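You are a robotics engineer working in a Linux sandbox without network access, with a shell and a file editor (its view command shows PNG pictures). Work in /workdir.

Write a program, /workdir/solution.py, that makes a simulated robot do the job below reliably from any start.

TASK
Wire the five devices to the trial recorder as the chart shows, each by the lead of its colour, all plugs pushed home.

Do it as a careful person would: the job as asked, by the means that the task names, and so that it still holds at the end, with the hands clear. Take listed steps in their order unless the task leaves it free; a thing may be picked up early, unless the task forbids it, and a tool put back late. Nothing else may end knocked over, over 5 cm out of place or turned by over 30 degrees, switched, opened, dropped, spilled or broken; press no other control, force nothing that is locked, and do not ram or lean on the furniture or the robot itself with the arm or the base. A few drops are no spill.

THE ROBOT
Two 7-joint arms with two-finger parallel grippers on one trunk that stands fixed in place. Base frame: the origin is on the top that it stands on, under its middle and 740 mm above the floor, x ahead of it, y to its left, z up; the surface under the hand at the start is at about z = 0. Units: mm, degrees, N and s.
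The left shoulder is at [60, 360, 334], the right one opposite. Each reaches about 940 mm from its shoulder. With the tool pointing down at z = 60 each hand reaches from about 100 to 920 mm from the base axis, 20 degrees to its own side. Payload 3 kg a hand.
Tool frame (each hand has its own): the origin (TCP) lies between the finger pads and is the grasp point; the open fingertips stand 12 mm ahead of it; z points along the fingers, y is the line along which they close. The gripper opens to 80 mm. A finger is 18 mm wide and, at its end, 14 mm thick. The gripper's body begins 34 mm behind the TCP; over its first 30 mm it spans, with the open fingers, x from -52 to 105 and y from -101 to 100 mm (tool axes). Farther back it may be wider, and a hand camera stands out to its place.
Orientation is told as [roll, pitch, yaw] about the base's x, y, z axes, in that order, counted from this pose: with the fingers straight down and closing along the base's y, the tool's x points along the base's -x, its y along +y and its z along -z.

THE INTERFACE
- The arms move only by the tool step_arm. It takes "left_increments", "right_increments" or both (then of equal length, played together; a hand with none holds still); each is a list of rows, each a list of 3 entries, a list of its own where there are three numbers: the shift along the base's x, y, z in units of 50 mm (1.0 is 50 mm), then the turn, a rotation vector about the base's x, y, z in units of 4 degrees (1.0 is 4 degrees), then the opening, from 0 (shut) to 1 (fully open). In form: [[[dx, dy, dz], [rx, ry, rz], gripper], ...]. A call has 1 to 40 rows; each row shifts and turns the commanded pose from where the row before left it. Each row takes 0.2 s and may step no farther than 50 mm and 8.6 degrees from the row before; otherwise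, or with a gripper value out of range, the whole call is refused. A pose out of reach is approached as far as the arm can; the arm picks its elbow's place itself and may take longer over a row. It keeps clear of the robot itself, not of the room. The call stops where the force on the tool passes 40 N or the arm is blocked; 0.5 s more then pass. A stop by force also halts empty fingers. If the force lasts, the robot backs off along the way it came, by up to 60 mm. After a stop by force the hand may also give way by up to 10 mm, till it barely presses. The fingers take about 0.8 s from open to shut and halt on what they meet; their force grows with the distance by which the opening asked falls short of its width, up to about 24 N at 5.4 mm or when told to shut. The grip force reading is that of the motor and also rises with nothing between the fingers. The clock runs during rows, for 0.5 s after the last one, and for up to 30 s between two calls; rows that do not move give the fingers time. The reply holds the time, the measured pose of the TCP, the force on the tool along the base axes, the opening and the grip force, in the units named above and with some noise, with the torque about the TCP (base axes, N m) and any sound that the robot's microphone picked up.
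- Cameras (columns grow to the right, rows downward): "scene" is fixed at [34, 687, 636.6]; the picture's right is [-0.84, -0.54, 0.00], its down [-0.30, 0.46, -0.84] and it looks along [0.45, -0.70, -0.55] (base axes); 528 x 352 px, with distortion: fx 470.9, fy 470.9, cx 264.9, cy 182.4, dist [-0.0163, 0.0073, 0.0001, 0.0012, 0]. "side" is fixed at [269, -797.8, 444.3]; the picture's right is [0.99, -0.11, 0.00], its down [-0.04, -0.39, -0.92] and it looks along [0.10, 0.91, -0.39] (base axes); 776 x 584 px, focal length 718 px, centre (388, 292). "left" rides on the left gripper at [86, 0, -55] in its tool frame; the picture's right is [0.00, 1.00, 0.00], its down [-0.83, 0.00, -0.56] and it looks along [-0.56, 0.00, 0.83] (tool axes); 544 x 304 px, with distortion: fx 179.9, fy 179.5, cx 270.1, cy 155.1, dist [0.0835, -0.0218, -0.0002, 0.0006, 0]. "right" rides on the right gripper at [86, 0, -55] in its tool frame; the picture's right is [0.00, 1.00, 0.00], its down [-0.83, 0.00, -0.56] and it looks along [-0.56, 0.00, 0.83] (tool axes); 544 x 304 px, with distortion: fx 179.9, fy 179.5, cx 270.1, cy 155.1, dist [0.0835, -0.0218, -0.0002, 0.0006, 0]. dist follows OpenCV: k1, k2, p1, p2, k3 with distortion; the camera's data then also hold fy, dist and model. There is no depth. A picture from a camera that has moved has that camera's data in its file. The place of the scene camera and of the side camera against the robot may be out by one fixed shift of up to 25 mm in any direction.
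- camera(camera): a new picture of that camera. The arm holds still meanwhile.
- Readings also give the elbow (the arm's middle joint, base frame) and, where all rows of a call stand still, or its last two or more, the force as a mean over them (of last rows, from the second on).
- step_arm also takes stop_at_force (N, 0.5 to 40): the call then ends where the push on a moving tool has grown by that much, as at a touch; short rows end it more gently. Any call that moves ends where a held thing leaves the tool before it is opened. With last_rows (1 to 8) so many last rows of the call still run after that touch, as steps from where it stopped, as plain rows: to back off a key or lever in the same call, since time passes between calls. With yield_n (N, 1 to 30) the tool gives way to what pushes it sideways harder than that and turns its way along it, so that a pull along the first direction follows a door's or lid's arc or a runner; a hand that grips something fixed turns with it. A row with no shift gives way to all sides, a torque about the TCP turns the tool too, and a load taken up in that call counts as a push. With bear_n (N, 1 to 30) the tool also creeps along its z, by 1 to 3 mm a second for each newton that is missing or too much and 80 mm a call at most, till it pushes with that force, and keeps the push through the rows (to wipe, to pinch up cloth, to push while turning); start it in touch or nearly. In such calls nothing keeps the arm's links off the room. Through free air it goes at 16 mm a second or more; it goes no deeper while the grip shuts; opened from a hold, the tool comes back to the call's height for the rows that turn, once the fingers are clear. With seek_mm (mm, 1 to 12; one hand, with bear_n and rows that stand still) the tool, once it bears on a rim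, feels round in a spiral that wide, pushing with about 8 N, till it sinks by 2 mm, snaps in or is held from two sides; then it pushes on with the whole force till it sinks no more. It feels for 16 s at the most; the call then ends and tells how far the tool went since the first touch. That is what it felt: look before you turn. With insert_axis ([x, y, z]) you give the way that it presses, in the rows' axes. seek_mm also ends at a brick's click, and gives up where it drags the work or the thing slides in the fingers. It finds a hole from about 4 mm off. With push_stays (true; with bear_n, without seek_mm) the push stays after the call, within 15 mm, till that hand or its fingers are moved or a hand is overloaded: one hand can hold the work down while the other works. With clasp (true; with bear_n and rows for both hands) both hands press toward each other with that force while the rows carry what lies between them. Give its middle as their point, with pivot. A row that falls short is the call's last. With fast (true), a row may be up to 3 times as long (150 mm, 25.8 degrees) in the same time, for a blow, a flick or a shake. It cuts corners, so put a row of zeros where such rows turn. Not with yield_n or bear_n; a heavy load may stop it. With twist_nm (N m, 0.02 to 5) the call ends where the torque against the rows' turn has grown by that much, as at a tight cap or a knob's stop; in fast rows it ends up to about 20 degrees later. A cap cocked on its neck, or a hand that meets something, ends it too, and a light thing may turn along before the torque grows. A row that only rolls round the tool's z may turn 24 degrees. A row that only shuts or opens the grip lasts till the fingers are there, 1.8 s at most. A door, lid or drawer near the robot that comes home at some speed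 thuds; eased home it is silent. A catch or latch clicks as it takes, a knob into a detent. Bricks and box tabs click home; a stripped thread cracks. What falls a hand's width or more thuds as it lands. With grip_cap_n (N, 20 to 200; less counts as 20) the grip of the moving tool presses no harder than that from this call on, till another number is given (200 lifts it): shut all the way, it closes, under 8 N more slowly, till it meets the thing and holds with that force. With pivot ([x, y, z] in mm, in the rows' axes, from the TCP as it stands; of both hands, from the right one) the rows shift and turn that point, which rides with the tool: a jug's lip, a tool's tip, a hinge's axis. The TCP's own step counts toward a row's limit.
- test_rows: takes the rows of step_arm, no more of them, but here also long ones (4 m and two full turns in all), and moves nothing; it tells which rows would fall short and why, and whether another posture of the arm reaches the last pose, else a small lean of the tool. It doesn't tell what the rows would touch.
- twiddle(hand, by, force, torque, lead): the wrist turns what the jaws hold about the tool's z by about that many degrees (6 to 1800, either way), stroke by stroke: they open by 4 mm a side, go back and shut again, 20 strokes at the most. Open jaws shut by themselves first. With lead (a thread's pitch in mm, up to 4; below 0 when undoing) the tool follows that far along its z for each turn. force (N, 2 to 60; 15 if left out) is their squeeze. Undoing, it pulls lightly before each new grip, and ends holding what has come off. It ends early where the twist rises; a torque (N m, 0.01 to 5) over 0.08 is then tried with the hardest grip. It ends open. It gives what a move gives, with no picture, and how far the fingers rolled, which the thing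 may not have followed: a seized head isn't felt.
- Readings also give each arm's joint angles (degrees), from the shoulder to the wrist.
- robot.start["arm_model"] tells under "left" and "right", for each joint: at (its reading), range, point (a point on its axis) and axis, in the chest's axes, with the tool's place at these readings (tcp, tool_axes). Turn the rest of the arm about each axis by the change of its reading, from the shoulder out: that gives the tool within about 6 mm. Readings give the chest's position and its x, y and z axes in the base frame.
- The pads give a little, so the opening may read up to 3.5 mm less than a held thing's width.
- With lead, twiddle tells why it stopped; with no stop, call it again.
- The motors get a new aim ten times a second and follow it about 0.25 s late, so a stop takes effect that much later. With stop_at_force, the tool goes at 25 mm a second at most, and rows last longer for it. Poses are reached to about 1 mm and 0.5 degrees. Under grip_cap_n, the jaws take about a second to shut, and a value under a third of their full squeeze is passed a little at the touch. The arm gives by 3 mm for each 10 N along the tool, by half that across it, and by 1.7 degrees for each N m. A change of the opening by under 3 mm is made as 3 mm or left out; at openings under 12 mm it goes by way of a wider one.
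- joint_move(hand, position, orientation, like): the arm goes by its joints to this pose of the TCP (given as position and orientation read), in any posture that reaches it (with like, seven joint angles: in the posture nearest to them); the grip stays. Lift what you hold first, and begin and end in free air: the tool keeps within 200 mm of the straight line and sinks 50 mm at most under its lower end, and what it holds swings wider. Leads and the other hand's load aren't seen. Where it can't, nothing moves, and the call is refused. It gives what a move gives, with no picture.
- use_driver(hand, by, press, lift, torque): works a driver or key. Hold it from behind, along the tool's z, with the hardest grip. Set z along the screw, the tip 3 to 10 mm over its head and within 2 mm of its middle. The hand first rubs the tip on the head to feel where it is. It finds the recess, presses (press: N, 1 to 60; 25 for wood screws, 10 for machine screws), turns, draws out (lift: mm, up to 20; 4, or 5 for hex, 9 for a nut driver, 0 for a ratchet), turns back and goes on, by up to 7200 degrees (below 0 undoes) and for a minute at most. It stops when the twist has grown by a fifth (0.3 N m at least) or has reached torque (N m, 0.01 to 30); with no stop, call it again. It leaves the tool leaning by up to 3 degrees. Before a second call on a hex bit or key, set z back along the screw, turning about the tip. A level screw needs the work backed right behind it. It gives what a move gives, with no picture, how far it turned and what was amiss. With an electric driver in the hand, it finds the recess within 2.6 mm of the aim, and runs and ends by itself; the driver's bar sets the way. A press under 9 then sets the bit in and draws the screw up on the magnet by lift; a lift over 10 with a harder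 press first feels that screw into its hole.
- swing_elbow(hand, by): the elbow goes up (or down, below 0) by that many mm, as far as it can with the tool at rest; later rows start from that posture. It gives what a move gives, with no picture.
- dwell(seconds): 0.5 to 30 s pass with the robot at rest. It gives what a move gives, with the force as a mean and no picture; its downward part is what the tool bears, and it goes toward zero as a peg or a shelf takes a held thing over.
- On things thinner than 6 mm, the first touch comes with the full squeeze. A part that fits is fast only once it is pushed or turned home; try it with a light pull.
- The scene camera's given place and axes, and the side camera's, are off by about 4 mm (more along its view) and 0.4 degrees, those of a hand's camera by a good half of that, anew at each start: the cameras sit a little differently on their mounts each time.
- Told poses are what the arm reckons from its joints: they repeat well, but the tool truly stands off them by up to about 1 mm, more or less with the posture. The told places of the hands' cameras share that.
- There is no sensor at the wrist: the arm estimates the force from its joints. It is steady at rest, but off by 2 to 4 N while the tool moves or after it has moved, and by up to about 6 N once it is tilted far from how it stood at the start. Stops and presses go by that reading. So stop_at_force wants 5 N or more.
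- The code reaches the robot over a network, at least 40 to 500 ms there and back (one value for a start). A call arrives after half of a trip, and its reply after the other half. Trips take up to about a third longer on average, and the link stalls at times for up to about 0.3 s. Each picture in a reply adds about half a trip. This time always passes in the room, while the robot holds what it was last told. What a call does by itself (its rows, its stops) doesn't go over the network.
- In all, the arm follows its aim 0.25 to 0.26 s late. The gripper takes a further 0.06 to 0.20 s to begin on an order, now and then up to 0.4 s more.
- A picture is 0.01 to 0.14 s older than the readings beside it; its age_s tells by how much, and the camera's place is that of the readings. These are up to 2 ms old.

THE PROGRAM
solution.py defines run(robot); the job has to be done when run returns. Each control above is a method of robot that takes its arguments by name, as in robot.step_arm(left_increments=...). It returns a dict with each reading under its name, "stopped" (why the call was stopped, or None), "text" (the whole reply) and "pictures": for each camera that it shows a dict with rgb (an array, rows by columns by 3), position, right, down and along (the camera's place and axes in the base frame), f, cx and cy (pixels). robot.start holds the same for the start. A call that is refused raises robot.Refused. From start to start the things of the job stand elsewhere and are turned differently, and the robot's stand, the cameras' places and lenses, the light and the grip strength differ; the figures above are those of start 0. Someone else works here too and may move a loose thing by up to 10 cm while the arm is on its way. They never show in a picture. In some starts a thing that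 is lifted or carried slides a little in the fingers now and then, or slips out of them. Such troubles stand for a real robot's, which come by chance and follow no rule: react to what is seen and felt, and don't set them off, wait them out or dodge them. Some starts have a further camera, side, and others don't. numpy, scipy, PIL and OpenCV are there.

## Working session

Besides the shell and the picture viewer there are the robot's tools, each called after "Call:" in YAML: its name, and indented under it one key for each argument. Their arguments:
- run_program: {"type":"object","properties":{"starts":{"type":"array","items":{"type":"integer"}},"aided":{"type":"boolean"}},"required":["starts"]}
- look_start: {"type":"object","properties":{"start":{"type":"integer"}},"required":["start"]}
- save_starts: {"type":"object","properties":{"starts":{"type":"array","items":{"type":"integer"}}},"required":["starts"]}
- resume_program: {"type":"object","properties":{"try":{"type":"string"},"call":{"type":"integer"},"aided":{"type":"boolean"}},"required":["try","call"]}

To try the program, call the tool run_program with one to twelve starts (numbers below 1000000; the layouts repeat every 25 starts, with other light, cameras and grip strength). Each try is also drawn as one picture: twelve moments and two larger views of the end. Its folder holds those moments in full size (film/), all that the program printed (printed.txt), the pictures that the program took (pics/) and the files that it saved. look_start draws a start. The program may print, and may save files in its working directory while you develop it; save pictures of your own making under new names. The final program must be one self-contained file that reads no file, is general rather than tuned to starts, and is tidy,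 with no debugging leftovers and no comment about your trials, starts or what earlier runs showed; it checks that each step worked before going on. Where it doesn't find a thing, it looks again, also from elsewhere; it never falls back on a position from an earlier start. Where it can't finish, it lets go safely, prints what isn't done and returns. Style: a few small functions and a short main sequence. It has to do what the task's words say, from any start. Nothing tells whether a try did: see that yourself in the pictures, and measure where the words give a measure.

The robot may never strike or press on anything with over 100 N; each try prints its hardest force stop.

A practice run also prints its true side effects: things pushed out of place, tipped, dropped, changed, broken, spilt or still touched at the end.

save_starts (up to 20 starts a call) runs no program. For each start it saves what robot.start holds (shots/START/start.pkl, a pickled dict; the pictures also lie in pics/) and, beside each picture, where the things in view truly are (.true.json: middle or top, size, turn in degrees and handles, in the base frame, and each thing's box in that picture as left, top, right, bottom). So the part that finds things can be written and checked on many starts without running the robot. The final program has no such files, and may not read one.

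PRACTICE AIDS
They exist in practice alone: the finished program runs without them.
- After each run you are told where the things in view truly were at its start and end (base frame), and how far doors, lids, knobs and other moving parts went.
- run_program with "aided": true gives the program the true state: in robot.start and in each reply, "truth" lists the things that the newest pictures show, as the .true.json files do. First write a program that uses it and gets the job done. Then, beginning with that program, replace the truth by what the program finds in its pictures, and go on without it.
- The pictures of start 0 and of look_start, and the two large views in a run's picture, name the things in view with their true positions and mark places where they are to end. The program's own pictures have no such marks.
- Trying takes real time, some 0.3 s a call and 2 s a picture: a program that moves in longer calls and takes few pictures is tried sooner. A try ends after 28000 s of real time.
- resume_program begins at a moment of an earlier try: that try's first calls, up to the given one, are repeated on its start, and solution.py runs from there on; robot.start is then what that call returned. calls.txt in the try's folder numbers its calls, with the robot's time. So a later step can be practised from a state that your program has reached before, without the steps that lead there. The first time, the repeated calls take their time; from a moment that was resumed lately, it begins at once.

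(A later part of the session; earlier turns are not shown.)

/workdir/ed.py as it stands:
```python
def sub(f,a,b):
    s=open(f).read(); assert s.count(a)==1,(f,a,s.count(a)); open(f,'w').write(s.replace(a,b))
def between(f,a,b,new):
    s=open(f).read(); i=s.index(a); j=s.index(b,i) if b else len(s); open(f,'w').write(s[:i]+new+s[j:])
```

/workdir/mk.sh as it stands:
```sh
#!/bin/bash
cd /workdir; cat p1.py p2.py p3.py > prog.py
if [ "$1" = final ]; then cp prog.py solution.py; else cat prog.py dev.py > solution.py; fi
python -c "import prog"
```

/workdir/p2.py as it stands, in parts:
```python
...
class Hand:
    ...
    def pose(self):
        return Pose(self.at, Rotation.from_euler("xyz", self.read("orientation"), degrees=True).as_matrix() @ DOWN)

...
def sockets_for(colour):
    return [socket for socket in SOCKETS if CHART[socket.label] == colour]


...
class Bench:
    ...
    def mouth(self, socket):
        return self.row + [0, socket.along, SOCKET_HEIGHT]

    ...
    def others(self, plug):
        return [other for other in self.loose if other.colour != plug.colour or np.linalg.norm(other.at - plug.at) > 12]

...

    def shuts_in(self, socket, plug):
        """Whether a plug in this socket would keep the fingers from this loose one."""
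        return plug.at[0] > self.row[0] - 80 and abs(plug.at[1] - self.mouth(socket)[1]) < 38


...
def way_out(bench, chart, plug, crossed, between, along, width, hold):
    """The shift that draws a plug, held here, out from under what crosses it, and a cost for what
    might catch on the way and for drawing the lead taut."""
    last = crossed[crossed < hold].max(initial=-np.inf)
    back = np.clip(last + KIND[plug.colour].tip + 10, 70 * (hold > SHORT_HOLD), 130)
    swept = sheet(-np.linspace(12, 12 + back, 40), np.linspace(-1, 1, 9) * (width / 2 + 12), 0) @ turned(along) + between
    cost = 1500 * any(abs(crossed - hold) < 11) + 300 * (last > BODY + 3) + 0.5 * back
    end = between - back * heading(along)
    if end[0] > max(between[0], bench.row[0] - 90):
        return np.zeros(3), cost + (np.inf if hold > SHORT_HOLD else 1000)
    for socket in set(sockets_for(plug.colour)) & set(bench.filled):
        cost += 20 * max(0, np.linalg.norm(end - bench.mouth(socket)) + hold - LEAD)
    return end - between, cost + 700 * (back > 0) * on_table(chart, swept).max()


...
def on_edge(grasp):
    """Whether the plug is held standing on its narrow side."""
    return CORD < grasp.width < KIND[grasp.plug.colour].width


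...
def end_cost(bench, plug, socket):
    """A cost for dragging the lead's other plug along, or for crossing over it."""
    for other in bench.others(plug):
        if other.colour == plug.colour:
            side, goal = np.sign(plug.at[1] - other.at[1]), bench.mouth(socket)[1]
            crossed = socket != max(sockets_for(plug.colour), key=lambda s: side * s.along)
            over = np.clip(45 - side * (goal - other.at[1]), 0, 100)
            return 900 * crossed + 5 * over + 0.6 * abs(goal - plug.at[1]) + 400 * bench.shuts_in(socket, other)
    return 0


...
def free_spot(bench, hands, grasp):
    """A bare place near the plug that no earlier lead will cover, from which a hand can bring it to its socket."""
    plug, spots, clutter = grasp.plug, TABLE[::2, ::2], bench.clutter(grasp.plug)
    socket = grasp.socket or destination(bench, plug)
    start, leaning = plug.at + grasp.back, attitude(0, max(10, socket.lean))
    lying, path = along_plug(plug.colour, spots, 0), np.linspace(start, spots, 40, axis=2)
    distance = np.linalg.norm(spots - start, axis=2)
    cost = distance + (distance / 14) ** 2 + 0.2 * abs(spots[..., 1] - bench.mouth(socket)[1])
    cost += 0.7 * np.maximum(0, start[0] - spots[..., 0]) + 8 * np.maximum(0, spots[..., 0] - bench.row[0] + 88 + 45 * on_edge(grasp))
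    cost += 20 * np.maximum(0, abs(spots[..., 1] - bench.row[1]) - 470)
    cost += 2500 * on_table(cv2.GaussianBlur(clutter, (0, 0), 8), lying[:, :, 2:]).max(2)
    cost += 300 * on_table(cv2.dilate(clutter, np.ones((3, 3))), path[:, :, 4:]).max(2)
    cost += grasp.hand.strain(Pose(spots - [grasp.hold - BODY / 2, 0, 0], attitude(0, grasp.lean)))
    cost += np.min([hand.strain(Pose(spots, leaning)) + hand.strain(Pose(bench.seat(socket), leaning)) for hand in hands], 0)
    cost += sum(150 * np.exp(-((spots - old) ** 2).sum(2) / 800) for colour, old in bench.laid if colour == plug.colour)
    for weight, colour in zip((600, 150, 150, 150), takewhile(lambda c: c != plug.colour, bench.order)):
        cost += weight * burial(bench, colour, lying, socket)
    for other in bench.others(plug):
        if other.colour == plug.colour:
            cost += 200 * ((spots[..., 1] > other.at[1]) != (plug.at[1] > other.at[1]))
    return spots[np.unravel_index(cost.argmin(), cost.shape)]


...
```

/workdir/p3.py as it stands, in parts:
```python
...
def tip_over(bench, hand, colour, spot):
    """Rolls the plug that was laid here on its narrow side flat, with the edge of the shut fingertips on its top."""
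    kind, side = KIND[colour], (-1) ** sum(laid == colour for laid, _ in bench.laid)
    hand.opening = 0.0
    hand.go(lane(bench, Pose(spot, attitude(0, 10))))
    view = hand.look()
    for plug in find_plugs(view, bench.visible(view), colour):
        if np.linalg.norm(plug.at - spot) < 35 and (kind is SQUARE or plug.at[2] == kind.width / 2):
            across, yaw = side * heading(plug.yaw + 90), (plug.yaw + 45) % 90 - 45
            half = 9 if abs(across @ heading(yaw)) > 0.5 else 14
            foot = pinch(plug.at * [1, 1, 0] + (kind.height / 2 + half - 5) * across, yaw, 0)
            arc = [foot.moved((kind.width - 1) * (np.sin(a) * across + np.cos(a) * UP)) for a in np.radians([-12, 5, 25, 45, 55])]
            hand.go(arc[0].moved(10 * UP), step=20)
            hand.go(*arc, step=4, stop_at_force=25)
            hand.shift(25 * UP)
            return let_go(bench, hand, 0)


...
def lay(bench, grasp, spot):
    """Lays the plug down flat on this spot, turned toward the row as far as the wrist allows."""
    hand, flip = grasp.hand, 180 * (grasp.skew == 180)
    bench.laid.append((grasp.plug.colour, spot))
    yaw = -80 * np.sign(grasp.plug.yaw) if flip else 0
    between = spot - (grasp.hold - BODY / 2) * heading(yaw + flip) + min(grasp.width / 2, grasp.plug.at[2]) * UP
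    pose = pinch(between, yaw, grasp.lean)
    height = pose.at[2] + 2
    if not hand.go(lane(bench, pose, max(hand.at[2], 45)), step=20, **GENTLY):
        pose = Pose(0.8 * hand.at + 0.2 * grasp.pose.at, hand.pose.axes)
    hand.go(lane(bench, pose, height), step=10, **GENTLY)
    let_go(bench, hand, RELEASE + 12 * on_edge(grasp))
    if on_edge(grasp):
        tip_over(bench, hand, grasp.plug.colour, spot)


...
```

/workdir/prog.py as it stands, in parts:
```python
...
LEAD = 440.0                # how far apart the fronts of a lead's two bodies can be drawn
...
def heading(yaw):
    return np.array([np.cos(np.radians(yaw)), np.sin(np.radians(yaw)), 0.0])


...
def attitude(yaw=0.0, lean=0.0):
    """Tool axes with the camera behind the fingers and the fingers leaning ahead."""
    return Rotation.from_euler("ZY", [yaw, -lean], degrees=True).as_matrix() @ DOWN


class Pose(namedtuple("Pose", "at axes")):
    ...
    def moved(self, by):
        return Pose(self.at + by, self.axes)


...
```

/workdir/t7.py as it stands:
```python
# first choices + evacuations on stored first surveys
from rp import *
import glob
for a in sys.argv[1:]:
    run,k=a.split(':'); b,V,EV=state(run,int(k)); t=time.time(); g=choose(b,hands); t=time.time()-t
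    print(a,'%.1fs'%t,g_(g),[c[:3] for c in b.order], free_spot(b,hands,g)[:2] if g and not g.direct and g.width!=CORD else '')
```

View /workdir/v/a.png

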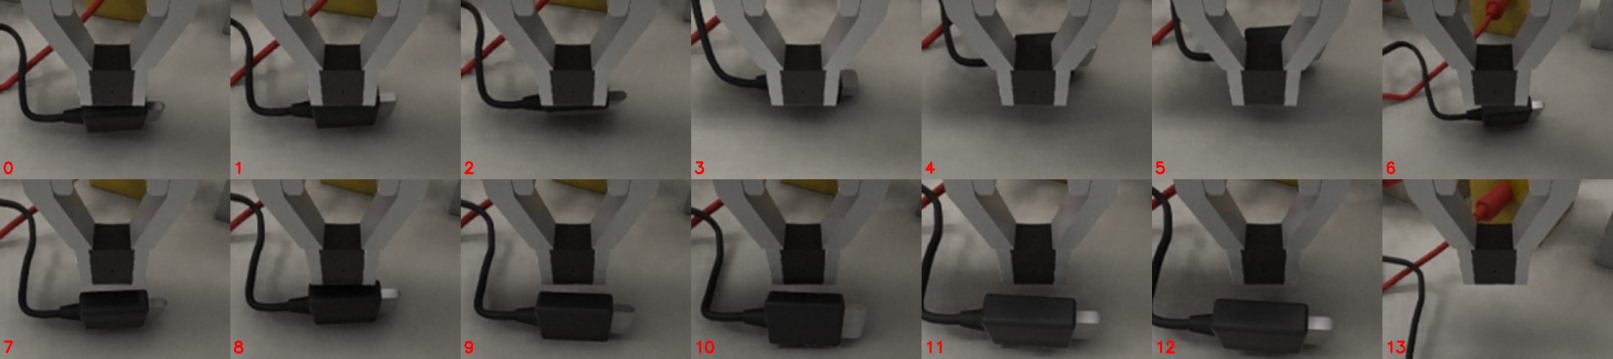

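```bash
cd /workdir && python - <<'E'
from ed import *
sub('p3.py','''foot.moved((kind.width - 1) * (np.sin(a)''','''foot.moved((kind.width + 1) * (np.sin(a)''')
sub('p3.py','''    """Lays the plug down flat on this spot, turned toward the row as far as the wrist allows."""''','''    """Lays the plug down on this spot, turned toward the row as far as the wrist allows.  One that
    stands on its narrow side keeps its heading, since a bend in its cord would hold it upright."""''')
sub('p3.py','''    yaw = -80 * np.sign(grasp.plug.yaw) if flip else 0
''','''    yaw = grasp.pose.yaw if on_edge(grasp) else -80 * np.sign(grasp.plug.yaw) if flip else 0
''')
sub('p2.py','''    start, leaning = plug.at + grasp.back, attitude(0, max(10, socket.lean))
''','''    start, leaning = plug.at + grasp.back + 80 * on_edge(grasp) * heading(plug.yaw), attitude(0, max(10, socket.lean))
''')
sub('p2.py','''    for other in bench.others(plug):
        if other.colour == plug.colour:
            cost += 200 *''','''    cost += 5 * bench.overdrawn(plug.colour, spots, 100)
    for other in bench.others(plug):
        if other.colour == plug.colour:
            cost += 200 *''')
sub('p2.py','''    for socket in set(sockets_for(plug.colour)) & set(bench.filled):
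        cost += 20 * max(0, np.linalg.norm(end - bench.mouth(socket)) + hold - LEAD)
''','''    cost += 20 * bench.overdrawn(plug.colour, end, hold)
''')
sub('p2.py','''    def shuts_in(self''','''    def overdrawn(self, colour, points, spare):
        """By how much a lead with one plug in would be too short to reach these points with this much to spare."""
        reaches = [np.linalg.norm(points - self.mouth(s), axis=-1) for s in sockets_for(colour) if s in self.filled]
        return np.maximum(0, sum(reaches) + spare - LEAD)

    def shuts_in(self''')
E
./mk.sh; python t7.py 039_start118:8 039_start118:14 039_start118:17 039_start106:25 039_start106:35 039_start116:17 039_start116:20
```

```text
039_start118:8 4.6s right red (399,-258) yaw-38 skew0 lean10 hold16 op28 cost487 -> ~aside back0 ['bla', 'ora', 'gre', 'blu', 'red'] [ 454. -236.]
039_start118:14 3.7s right black (453,-194) yaw3 skew28 lean27 hold16 op50 cost2664 -> devSCREEN back0 ['bla', 'ora', 'gre', 'blu', 'red'] 
039_start118:17 4.0s right black (424,-163) yaw-2 skew0 lean10 hold16 op34 cost2408 -> devSCREEN back0 ['bla', 'ora', 'gre', 'blu', 'red'] 
039_start106:25 1.4s left red (317,-211) yaw-10 skew0 lean10 hold11 op21 cost636 -> ~aside back0 ['bla', 'gre', 'red'] [ 406. -192.]
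039_start106:35 1.4s right black (415,-161) yaw-17 skew-12 lean27 hold26 op41 cost2397 -> devSCREEN back0 ['bla', 'gre', 'red'] 
039_start116:17 3.4s right black (484,-199) yaw-24 skew0 lean6 hold64 op17 cost613 -> ~aside back0 ['red', 'bla', 'blu', 'gre'] 
039_start116:20 3.4s right red (425,-331) yaw-20 skew0 lean10 hold16 op28 cost3619 -> recSTOP back0 ['red', 'bla', 'blu', 'gre'] 
```

Call:
run_program:
  starts: [131,143,156,168,181,193,141,136,138,139,147,149]

```text
start 131: the program ran to its end; ended at 1255 s after 546 calls; force stops 0; side effects: none; picture: runs/048_start131/film.png
truly, at the start (base frame, mm): green lead middle [186.0, 42.0, 3.0]; green plug middle [320.0, 55.0, 8.0], turned -95.0 degrees; green plug middle [315.0, 7.0, 8.0], turned -95.0 degrees; blue lead middle [349.0, 118.0, 3.0]; blue plug middle [451.0, 191.0, 7.0], turned -65.0 degrees; blue plug middle [471.0, 147.0, 7.0], turned -65.0 degrees; orange lead middle [311.0, 34.0, 5.0]; orange plug middle [432.0, 12.0, 7.0], turned -113.0 degrees; orange plug middle [413.0, -32.0, 7.0], turned -113.0 degrees; red lead middle [194.0, -212.0, 6.0]; red plug middle [327.0, -212.0, 8.0], turned -100.0 degrees; red plug middle [315.0, -272.0, 7.0], turned -115.0 degrees; black lead middle [268.0, -182.0, 3.0]; black plug middle [363.0, -106.0, 6.0], turned -67.0 degrees; black plug middle [391.0, -150.0, 6.0], turned -65.0 degrees; wiring chart middle [726.0, 17.0, 173.0], turned -89.0 degrees
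truly, at the end (base frame, mm): green lead middle [407.0, 202.0, 23.0]; green plug middle [504.0, 355.0, 35.0], turned -90.0 degrees; green plug middle [504.0, 48.0, 35.0], turned -91.0 degrees; blue lead middle [396.0, 135.0, 18.0]; blue plug middle [495.0, 270.0, 35.0], turned -89.0 degrees; blue plug middle [495.0, 0.0, 35.0], turned -90.0 degrees; orange lead middle [376.0, 141.0, 15.0]; orange plug middle [496.0, 185.0, 35.0], turned -90.0 degrees; orange plug middle [495.0, 96.0, 35.0], turned -90.0 degrees; red lead middle [378.0, -130.0, 16.0]; red plug middle [504.0, -96.0, 35.0], turned -89.0 degrees; red plug middle [504.0, -195.0, 35.0], turned -90.0 degrees; black lead middle [394.0, -179.0, 23.0]; black plug middle [493.0, -48.0, 35.0], turned -90.0 degrees; black plug middle [493.0, -310.0, 35.0], turned -90.0 degrees; wiring chart middle [726.0, 17.0, 173.0], turned -89.0 degrees
cycles 24 calls 464 real 2149

start 143: the program ran to its end; ended at 1750 s after 758 calls; force stops 0; side effects: none; picture: runs/048_start143/film.png
truly, at the start (base frame, mm): green lead middle [281.0, 179.0, 4.0]; green plug middle [413.0, 201.0, 7.0], turned -91.0 degrees; green plug middle [411.0, 153.0, 7.0], turned -93.0 degrees; blue lead middle [362.0, 282.0, 3.0]; blue plug middle [463.0, 357.0, 7.0], turned -65.0 degrees; blue plug middle [483.0, 314.0, 7.0], turned -64.0 degrees; orange lead middle [344.0, 103.0, 4.0]; orange plug middle [463.0, 63.0, 7.0], turned -115.0 degrees; orange plug middle [440.0, 21.0, 7.0], turned -121.0 degrees; red lead middle [288.0, -208.0, 4.0]; red plug middle [408.0, -264.0, 8.0], turned -128.0 degrees; red plug middle [382.0, -305.0, 8.0], turned -125.0 degrees; black lead middle [329.0, -229.0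, 3.0]; black plug middle [420.0, -147.0, 6.0], turned -60.0 degrees; black plug middle [446.0, -189.0, 6.0], turned -60.0 degrees; wiring chart middle [733.0, 0.0, 173.0], turned -90.0 degrees
truly, at the end (base frame, mm): green lead middle [408.0, 203.0, 20.0]; green plug middle [504.0, 355.0, 35.0], turned -90.0 degrees; green plug middle [504.0, 48.0, 35.0], turned -91.0 degrees; blue lead middle [395.0, 134.0, 21.0]; blue plug middle [495.0, 270.0, 35.0], turned -90.0 degrees; blue plug middle [495.0, 0.0, 35.0], turned -90.0 degrees; orange lead middle [375.0, 140.0, 14.0]; orange plug middle [496.0, 185.0, 35.0], turned -90.0 degrees; orange plug middle [496.0, 96.0, 35.0], turned -90.0 degrees; red lead middle [390.0, -123.0, 22.0]; red plug middle [504.0, -96.0, 35.0], turned -90.0 degrees; red plug middle [504.0, -195.0, 35.0], turned -90.0 degrees; black lead middle [344.0, -221.0, 27.0]; black plug middle [342.0, -61.0, 11.0], turned -74.0 degrees; black plug middle [493.0, -310.0, 34.0], turned -90.0 degrees
Not done: the black plug is not home in the recorder's SCREEN socket.
cycles 38 calls 616 real 2905

start 156: the program ran to its end; ended at 1165 s after 545 calls; force stops 0; side effects: none; picture: runs/048_start156/film.png
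truly, at the start (base frame, mm): green lead middle [186.0, 42.0, 3.0]; green plug middle [320.0, 55.0, 8.0], turned -95.0 degrees; green plug middle [315.0, 7.0, 8.0], turned -95.0 degrees; blue lead middle [349.0, 118.0, 3.0]; blue plug middle [451.0, 191.0, 7.0], turned -65.0 degrees; blue plug middle [471.0, 147.0, 7.0], turned -65.0 degrees; orange lead middle [311.0, 34.0, 5.0]; orange plug middle [432.0, 12.0, 7.0], turned -113.0 degrees; orange plug middle [413.0, -32.0, 7.0], turned -113.0 degrees; red lead middle [194.0, -212.0, 6.0]; red plug middle [327.0, -212.0, 8.0], turned -100.0 degrees; red plug middle [315.0, -272.0, 7.0], turned -115.0 degrees; black lead middle [268.0, -182.0, 3.0]; black plug middle [363.0, -106.0, 6.0], turned -67.0 degrees; black plug middle [391.0, -150.0, 6.0], turned -65.0 degrees; wiring chart middle [726.0, 17.0, 173.0], turned -89.0 degrees
truly, at the end (base frame, mm): green lead middle [406.0, 200.0, 22.0]; green plug middle [504.0, 355.0, 35.0], turned -90.0 degrees; green plug middle [504.0, 48.0, 35.0], turned -91.0 degrees; blue lead middle [396.0, 135.0, 17.0]; blue plug middle [496.0, 270.0, 35.0], turned -90.0 degrees; blue plug middle [495.0, 0.0, 35.0], turned -90.0 degrees; orange lead middle [397.0, 181.0, 20.0]; orange plug middle [496.0, 185.0, 35.0], turned -90.0 degrees; orange plug middle [496.0, 96.0, 35.0], turned -90.0 degrees; red lead middle [383.0, -143.0, 21.0]; red plug middle [504.0, -96.0, 35.0], turned 91.0 degrees; red plug middle [504.0, -195.0, 35.0], turned 89.0 degrees; black lead middle [419.0, -107.0, 14.0]; black plug middle [493.0, -48.0, 33.0], turned -90.0 degrees; black plug middle [497.0, -196.0, 11.0], turned 21.0 degrees; wiring chart middle [726.0, 17.0, 173.0], turned -89.0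 degrees
Not done: the black plug is not home in the device's SCREEN socket.
cycles 22 calls 449 real 2014

start 168: the program ran to its end; ended at 1328 s after 553 calls; force stops 0; side effects: none; picture: runs/048_start168/film.png
truly, at the start (base frame, mm): green lead middle [281.0, 179.0, 4.0]; green plug middle [413.0, 201.0, 7.0], turned -91.0 degrees; green plug middle [411.0, 153.0, 7.0], turned -93.0 degrees; blue lead middle [362.0, 282.0, 3.0]; blue plug middle [463.0, 357.0, 7.0], turned -65.0 degrees; blue plug middle [483.0, 314.0, 7.0], turned -64.0 degrees; orange lead middle [344.0, 103.0, 4.0]; orange plug middle [463.0, 63.0, 7.0], turned -115.0 degrees; orange plug middle [440.0, 21.0, 7.0], turned -121.0 degrees; red lead middle [288.0, -208.0, 4.0]; red plug middle [408.0, -264.0, 8.0], turned -128.0 degrees; red plug middle [382.0, -305.0, 8.0], turned -125.0 degrees; black lead middle [329.0, -229.0, 3.0]; black plug middle [420.0, -147.0, 6.0], turned -60.0 degrees; black plug middle [446.0, -189.0, 6.0], turned -60.0 degrees; wiring chart middle [733.0, 0.0, 173.0], turned -90.0 degrees
truly, at the end (base frame, mm): green lead middle [407.0, 203.0, 21.0]; green plug middle [504.0, 355.0, 35.0], turned -89.0 degrees; green plug middle [504.0, 48.0, 35.0], turned -91.0 degrees; blue lead middle [396.0, 134.0, 21.0]; blue plug middle [495.0, 270.0, 35.0], turned -90.0 degrees; blue plug middle [496.0, 0.0, 35.0], turned -90.0 degrees; orange lead middle [375.0, 141.0, 14.0]; orange plug middle [496.0, 185.0, 35.0], turned -90.0 degrees; orange plug middle [496.0, 96.0, 35.0], turned -90.0 degrees; red lead middle [418.0, -99.0, 17.0]; red plug middle [504.0, -96.0, 35.0], turned -90.0 degrees; red plug middle [504.0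, -195.0, 35.0], turned -91.0 degrees; black lead middle [454.0, -117.0, 40.0]; black plug middle [493.0, -48.0, 35.0], turned -90.0 degrees; black plug middle [485.0, -257.0, 17.0], turned -32.0 degrees; wiring chart middle [733.0, 0.0, 173.0], turned -90.0 degrees
Not done: the black plug is not home in the device's SCREEN socket.
cycles 27 calls 436 real 2204

start 181: the program ran to its end; ended at 4290 s after 1897 calls; force stops 1, the hardest at 46 N; side effects: none; picture: runs/048_start181/film.png
truly, at the start (base frame, mm): green lead middle [186.0, 42.0, 3.0]; green plug middle [320.0, 55.0, 8.0], turned -95.0 degrees; green plug middle [315.0, 7.0, 8.0], turned -95.0 degrees; blue lead middle [349.0, 118.0, 3.0]; blue plug middle [451.0, 191.0, 7.0], turned -65.0 degrees; blue plug middle [471.0, 147.0, 7.0], turned -65.0 degrees; orange lead middle [311.0, 34.0, 5.0]; orange plug middle [432.0, 12.0, 7.0], turned -113.0 degrees; orange plug middle [413.0, -32.0, 7.0], turned -113.0 degrees; red lead middle [194.0, -212.0, 6.0]; red plug middle [327.0, -212.0, 8.0], turned -100.0 degrees; red plug middle [315.0, -272.0, 7.0], turned -115.0 degrees; black lead middle [268.0, -182.0, 3.0]; black plug middle [363.0, -106.0, 6.0], turned -67.0 degrees; black plug middle [391.0, -150.0, 6.0], turned -65.0 degrees; wiring chart middle [726.0, 17.0, 173.0], turned -89.0 degrees
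truly, at the end (base frame, mm): green lead middle [406.0, 202.0, 23.0]; green plug middle [504.0, 355.0, 35.0], turned -90.0 degrees; green plug middle [504.0, 48.0, 35.0], turned -90.0 degrees; blue lead middle [396.0, 135.0, 18.0]; blue plug middle [496.0, 270.0, 35.0], turned -90.0 degrees; blue plug middle [496.0, 0.0, 35.0], turned -90.0 degrees; orange lead middle [376.0, 141.0, 15.0]; orange plug middle [496.0, 185.0, 35.0], turned -90.0 degrees; orange plug middle [496.0, 96.0, 35.0], turned -90.0 degrees; red lead middle [440.0, -101.0, 26.0]; red plug middle [503.0, -96.0, 35.0], turned 90.0 degrees; red plug middle [504.0, -195.0, 35.0], turned 90.0 degrees; black lead middle [316.0, -53.0, 17.0]; black plug middle [494.0, -68.0, 18.0], turned -92.0 degrees; black plug middle [178.0, -82.0, 12.0], turned -165.0 degrees
Not done: the black plug is not home in the recorder's SCREEN socket.
Not done: the black plug is not home in the device's SCREEN socket.
cycles 88 calls 1489 real 5871

start 193: the program ran to its end; ended at 1617 s after 715 calls; force stops 1, the hardest at 40 N; side effects: none; picture: runs/048_start193/film.png
truly, at the start (base frame, mm): green lead middle [281.0, 179.0, 4.0]; green plug middle [413.0, 201.0, 7.0], turned -91.0 degrees; green plug middle [411.0, 153.0, 7.0], turned -93.0 degrees; blue lead middle [362.0, 282.0, 3.0]; blue plug middle [463.0, 357.0, 7.0], turned -65.0 degrees; blue plug middle [483.0, 314.0, 7.0], turned -64.0 degrees; orange lead middle [344.0, 103.0, 4.0]; orange plug middle [463.0, 63.0, 7.0], turned -115.0 degrees; orange plug middle [440.0, 21.0, 7.0], turned -121.0 degrees; red lead middle [288.0, -208.0, 4.0]; red plug middle [408.0, -264.0, 8.0], turned -128.0 degrees; red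 plug middle [382.0, -305.0, 8.0], turned -125.0 degrees; black lead middle [329.0, -229.0, 3.0]; black plug middle [420.0, -147.0, 6.0], turned -60.0 degrees; black plug middle [446.0, -189.0, 6.0], turned -60.0 degrees; wiring chart middle [733.0, 0.0, 173.0], turned -90.0 degrees
truly, at the end (base frame, mm): green lead middle [407.0, 197.0, 23.0]; green plug middle [504.0, 355.0, 35.0], turned -90.0 degrees; green plug middle [504.0, 48.0, 35.0], turned -90.0 degrees; blue lead middle [402.0, 146.0, 20.0]; blue plug middle [495.0, 270.0, 35.0], turned -90.0 degrees; blue plug middle [495.0, 0.0, 34.0], turned -91.0 degrees; orange lead middle [375.0, 140.0, 14.0]; orange plug middle [496.0, 185.0, 35.0], turned -90.0 degrees; orange plug middle [496.0, 96.0, 35.0], turned -90.0 degrees; red lead middle [416.0, -173.0, 24.0]; red plug middle [504.0, -96.0, 35.0], turned 93.0 degrees; red plug middle [504.0, -195.0, 35.0], turned -89.0 degrees; black lead middle [417.0, -179.0, 26.0]; black plug middle [493.0, -48.0, 35.0], turned -90.0 degrees; black plug middle [494.0, -310.0, 35.0], turned -90.0 degrees; wiring chart middle [733.0, 0.0, 173.0], turned -90.0 degrees
cycles 38 calls 594 real 2796

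start 141: the program ran to its end; ended at 1168 s after 454 calls; force stops 0; side effects: none; picture: runs/048_start141/film.png
truly, at the start (base frame, mm): green lead middle [297.0, 117.0, 3.0]; green plug middle [431.0, 116.0, 8.0], turned -101.0 degrees; green plug middle [422.0, 69.0, 8.0], turned -101.0 degrees; blue lead middle [309.0, 184.0, 3.0]; blue plug middle [431.0, 215.0, 7.0], turned -86.0 degrees; blue plug middle [434.0, 167.0, 7.0], turned -86.0 degrees; orange lead middle [309.0, -20.0, 3.0]; orange plug middle [427.0, 21.0, 7.0], turned -82.0 degrees; orange plug middle [434.0, -26.0, 7.0], turned -82.0 degrees; red lead middle [303.0, -315.0, 3.0]; red plug middle [436.0, -335.0, 8.0], turned -109.0 degrees; red plug middle [420.0, -381.0, 8.0], turned -109.0 degrees; black lead middle [365.0, -169.0, 3.0]; black plug middle [484.0, -199.0, 6.0], turned -116.0 degrees; black plug middle [464.0, -243.0, 6.0], turned -116.0 degrees; wiring chart middle [730.0, -104.0, 173.0], turned -92.0 degrees
truly, at the end (base frame, mm): green lead middle [407.0, 102.0, 23.0]; green plug middle [504.0, 255.0, 35.0], turned -90.0 degrees; green plug middle [504.0, -52.0, 35.0], turned -90.0 degrees; blue lead middle [396.0, 35.0, 20.0]; blue plug middle [496.0, 170.0, 35.0], turned -90.0 degrees; blue plug middle [496.0, -100.0, 35.0], turned -90.0 degrees; orange lead middle [375.0, 44.0, 14.0]; orange plug middle [495.0, 85.0, 35.0], turned -90.0 degrees; orange plug middle [496.0, -4.0, 35.0], turned -90.0 degrees; red lead middle [375.0, -248.0, 16.0]; red plug middle [504.0, -196.0, 35.0], turned -89.0 degrees; red plug middle [504.0, -295.0, 35.0], turned -90.0 degrees; black lead middle [394.0, -278.0, 19.0]; black plug middle [493.0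, -148.0, 34.0], turned -90.0 degrees; black plug middle [494.0, -410.0, 35.0], turned -90.0 degrees; wiring chart middle [730.0, -104.0, 173.0], turned -92.0 degrees
cycles 16 calls 391 real 1794

start 136: the program ran to its end; ended at 1175 s after 463 calls; force stops 0; side effects: none; picture: runs/048_start136/film.png
truly, at the start (base frame, mm): green lead middle [312.0, 266.0, 4.0]; green plug middle [440.0, 247.0, 8.0], turned -114.0 degrees; green plug middle [430.0, 192.0, 8.0], turned -110.0 degrees; blue lead middle [358.0, 273.0, 4.0]; blue plug middle [455.0, 351.0, 7.0], turned -60.0 degrees; blue plug middle [478.0, 309.0, 7.0], turned -61.0 degrees; orange lead middle [305.0, 53.0, 3.0]; orange plug middle [413.0, 114.0, 7.0], turned -71.0 degrees; orange plug middle [430.0, 69.0, 7.0], turned -71.0 degrees; red lead middle [342.0, -169.0, 3.0]; red plug middle [469.0, -212.0, 8.0], turned -119.0 degrees; red plug middle [445.0, -254.0, 8.0], turned -119.0 degrees; black lead middle [243.0, -26.0, 3.0]; black plug middle [366.0, -11.0, 6.0], turned -93.0 degrees; black plug middle [362.0, -59.0, 6.0], turned -96.0 degrees; wiring chart middle [729.0, 43.0, 173.0], turned -91.0 degrees
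truly, at the end (base frame, mm): green lead middle [408.0, 250.0, 16.0]; green plug middle [504.0, 405.0, 35.0], turned -90.0 degrees; green plug middle [504.0, 98.0, 35.0], turned -90.0 degrees; blue lead middle [397.0, 185.0, 20.0]; blue plug middle [495.0, 320.0, 35.0], turned -90.0 degrees; blue plug middle [495.0, 50.0, 35.0], turned -90.0 degrees; orange lead middle [375.0, 191.0, 16.0]; orange plug middle [495.0, 235.0, 35.0], turned -90.0 degrees; orange plug middle [496.0, 146.0, 35.0], turned -90.0 degrees; red lead middle [375.0, -94.0, 16.0]; red plug middle [504.0, -46.0, 35.0], turned -91.0 degrees; red plug middle [504.0, -145.0, 35.0], turned -91.0 degrees; black lead middle [395.0, -129.0, 18.0]; black plug middle [493.0, 2.0, 35.0], turned -90.0 degrees; black plug middle [494.0, -260.0, 35.0], turned -90.0 degrees; wiring chart middle [729.0, 43.0, 173.0], turned -91.0 degrees
cycles 18 calls 389 real 1873

start 138: the program ran to its end; ended at 901 s after 402 calls; force stops 0; side effects: none; picture: runs/048_start138/film.png
truly, at the start (base frame, mm): green lead middle [335.0, -44.0, 3.0]; green plug middle [455.0, 15.0, 8.0], turned -74.0 degrees; green plug middle [468.0, -31.0, 8.0], turned -74.0 degrees; blue lead middle [257.0, 95.0, 3.0]; blue plug middle [347.0, 183.0, 7.0], turned -57.0 degrees; blue plug middle [373.0, 143.0, 7.0], turned -57.0 degrees; orange lead middle [363.0, -199.0, 7.0]; orange plug middle [459.0, -122.0, 7.0], turned -63.0 degrees; orange plug middle [481.0, -165.0, 7.0], turned -63.0 degrees; red lead middle [266.0, -382.0, 3.0]; red plug middle [388.0, -328.0, 8.0], turned -76.0 degrees; red plug middle [400.0, -375.0, 8.0], turned -76.0 degrees; black lead middle [262.0, -195.0, 2.0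]; black plug middle [382.0, -169.0, 6.0], turned -89.0 degrees; black plug middle [383.0, -217.0, 6.0], turned -89.0 degrees; wiring chart middle [740.0, -109.0, 173.0], turned -90.0 degrees
truly, at the end (base frame, mm): green lead middle [408.0, 102.0, 17.0]; green plug middle [504.0, 255.0, 35.0], turned -90.0 degrees; green plug middle [504.0, -52.0, 35.0], turned -91.0 degrees; blue lead middle [395.0, 35.0, 24.0]; blue plug middle [495.0, 170.0, 35.0], turned -90.0 degrees; blue plug middle [496.0, -100.0, 35.0], turned -90.0 degrees; orange lead middle [376.0, 33.0, 17.0]; orange plug middle [495.0, 85.0, 35.0], turned -89.0 degrees; orange plug middle [495.0, -4.0, 35.0], turned -90.0 degrees; red lead middle [375.0, -244.0, 15.0]; red plug middle [504.0, -196.0, 35.0], turned -91.0 degrees; red plug middle [504.0, -295.0, 35.0], turned -90.0 degrees; black lead middle [394.0, -279.0, 21.0]; black plug middle [493.0, -148.0, 35.0], turned -90.0 degrees; black plug middle [493.0, -410.0, 35.0], turned -90.0 degrees; wiring chart middle [740.0, -109.0, 173.0], turned -90.0 degrees
cycles 14 calls 348 real 1551

start 139: the program ran to its end; ended at 1227 s after 497 calls; force stops 0; side effects: none; picture: runs/048_start139/film.png
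truly, at the start (base frame, mm): green lead middle [311.0, 153.0, 3.0]; green plug middle [436.0, 201.0, 8.0], turned -79.0 degrees; green plug middle [444.0, 154.0, 8.0], turned -79.0 degrees; blue lead middle [310.0, 254.0, 3.0]; blue plug middle [403.0, 338.0, 7.0], turned -59.0 degrees; blue plug middle [428.0, 297.0, 7.0], turned -59.0 degrees; orange lead middle [343.0, -58.0, 3.0]; orange plug middle [454.0, -6.0, 7.0], turned -70.0 degrees; orange plug middle [470.0, -51.0, 7.0], turned -70.0 degrees; red lead middle [332.0, -245.0, 4.0]; red plug middle [458.0, -285.0, 7.0], turned -117.0 degrees; red plug middle [440.0, -327.0, 7.0], turned -122.0 degrees; black lead middle [282.0, -160.0, 3.0]; black plug middle [383.0, -88.0, 6.0], turned -65.0 degrees; black plug middle [401.0, -132.0, 6.0], turned -69.0 degrees; wiring chart middle [730.0, -77.0, 173.0], turned -90.0 degrees
truly, at the end (base frame, mm): green lead middle [408.0, 199.0, 16.0]; green plug middle [504.0, 355.0, 35.0], turned -90.0 degrees; green plug middle [504.0, 48.0, 35.0], turned -91.0 degrees; blue lead middle [397.0, 136.0, 20.0]; blue plug middle [496.0, 270.0, 35.0], turned -90.0 degrees; blue plug middle [496.0, 0.0, 35.0], turned -90.0 degrees; orange lead middle [375.0, 149.0, 16.0]; orange plug middle [495.0, 185.0, 35.0], turned -90.0 degrees; orange plug middle [496.0, 96.0, 35.0], turned -90.0 degrees; red lead middle [375.0, -146.0, 16.0]; red plug middle [504.0, -96.0, 35.0], turned -89.0 degrees; red plug middle [504.0, -195.0, 35.0], turned -91.0 degrees; black lead middle [394.0, -178.0, 18.0]; black plug middle [493.0, -48.0, 35.0], turned -90.0 degrees; black plug middle [493.0, -310.0, 34.0], turned -90.0 degrees; wiring chart middle [730.0, -77.0, 173.0], turned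 -90.0 degrees
cycles 20 calls 421 real 1951

start 147: the program ran to its end; ended at 1253 s after 508 calls; force stops 0; side effects: none; picture: runs/048_start147/film.png
truly, at the start (base frame, mm): green lead middle [239.0, 102.0, 3.0]; green plug middle [372.0, 110.0, 8.0], turned -97.0 degrees; green plug middle [366.0, 62.0, 8.0], turned -97.0 degrees; blue lead middle [352.0, 304.0, 3.0]; blue plug middle [459.0, 370.0, 7.0], turned -70.0 degrees; blue plug middle [476.0, 325.0, 7.0], turned -70.0 degrees; orange lead middle [304.0, 5.0, 3.0]; orange plug middle [427.0, -20.0, 7.0], turned -112.0 degrees; orange plug middle [409.0, -64.0, 7.0], turned -112.0 degrees; red lead middle [295.0, -195.0, 3.0]; red plug middle [428.0, -213.0, 7.0], turned -107.0 degrees; red plug middle [414.0, -259.0, 7.0], turned -107.0 degrees; black lead middle [227.0, -180.0, 4.0]; black plug middle [322.0, -98.0, 6.0], turned -61.0 degrees; black plug middle [342.0, -144.0, 7.0], turned -59.0 degrees; wiring chart middle [730.0, 5.0, 173.0], turned -88.0 degrees
truly, at the end (base frame, mm): green lead middle [416.0, 194.0, 16.0]; green plug middle [504.0, 355.0, 35.0], turned -90.0 degrees; green plug middle [504.0, 48.0, 35.0], turned -91.0 degrees; blue lead middle [396.0, 134.0, 20.0]; blue plug middle [495.0, 270.0, 35.0], turned -90.0 degrees; blue plug middle [495.0, 0.0, 35.0], turned -91.0 degrees; orange lead middle [375.0, 139.0, 15.0]; orange plug middle [495.0, 185.0, 35.0], turned -90.0 degrees; orange plug middle [496.0, 96.0, 35.0], turned -90.0 degrees; red lead middle [375.0, -143.0, 15.0]; red plug middle [504.0, -96.0, 35.0], turned -90.0 degrees; red plug middle [504.0, -195.0, 35.0], turned -91.0 degrees; black lead middle [395.0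, -178.0, 18.0]; black plug middle [493.0, -48.0, 35.0], turned -90.0 degrees; black plug middle [493.0, -310.0, 34.0], turned -90.0 degrees; wiring chart middle [730.0, 5.0, 173.0], turned -88.0 degrees
cycles 22 calls 424 real 1944

start 149: the program ran to its end; ended at 966 s after 414 calls; force stops 0; side effects: none; picture: runs/048_start149/film.png
truly, at the start (base frame, mm): green lead middle [272.0, 152.0, 3.0]; green plug middle [392.0, 211.0, 8.0], turned -74.0 degrees; green plug middle [405.0, 165.0, 8.0], turned -74.0 degrees; blue lead middle [281.0, 265.0, 3.0]; blue plug middle [392.0, 324.0, 7.0], turned -72.0 degrees; blue plug middle [406.0, 279.0, 7.0], turned -73.0 degrees; orange lead middle [309.0, 68.0, 3.0]; orange plug middle [433.0, 83.0, 7.0], turned -94.0 degrees; orange plug middle [430.0, 35.0, 7.0], turned -94.0 degrees; red lead middle [200.0, -185.0, 3.0]; red plug middle [332.0, -208.0, 8.0], turned -110.0 degrees; red plug middle [315.0, -254.0, 8.0], turned -110.0 degrees; black lead middle [337.0, -61.0, 3.0]; black plug middle [460.0, -73.0, 6.0], turned -107.0 degrees; black plug middle [446.0, -119.0, 6.0], turned -107.0 degrees; wiring chart middle [737.0, 14.0, 173.0], turned -92.0 degrees
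truly, at the end (base frame, mm): green lead middle [408.0, 202.0, 17.0]; green plug middle [504.0, 355.0, 35.0], turned -90.0 degrees; green plug middle [504.0, 48.0, 35.0], turned -90.0 degrees; blue lead middle [396.0, 135.0, 20.0]; blue plug middle [496.0, 270.0, 35.0], turned -90.0 degrees; blue plug middle [496.0, 0.0, 35.0], turned -90.0 degrees; orange lead middle [375.0, 140.0, 14.0]; orange plug middle [496.0, 185.0, 35.0], turned -90.0 degrees; orange plug middle [496.0, 96.0, 35.0], turned -90.0 degrees; red lead middle [374.0, -144.0, 17.0]; red plug middle [504.0, -96.0, 35.0], turned -91.0 degrees; red plug middle [504.0, -195.0, 35.0], turned -91.0 degrees; black lead middle [395.0, -178.0, 17.0]; black plug middle [493.0, -48.0, 35.0], turned -90.0 degrees; black plug middle [493.0, -310.0, 35.0], turned -90.0 degrees; wiring chart middle [737.0, 14.0, 173.0], turned -92.0 degrees
cycles 15 calls 356 real 1625
```

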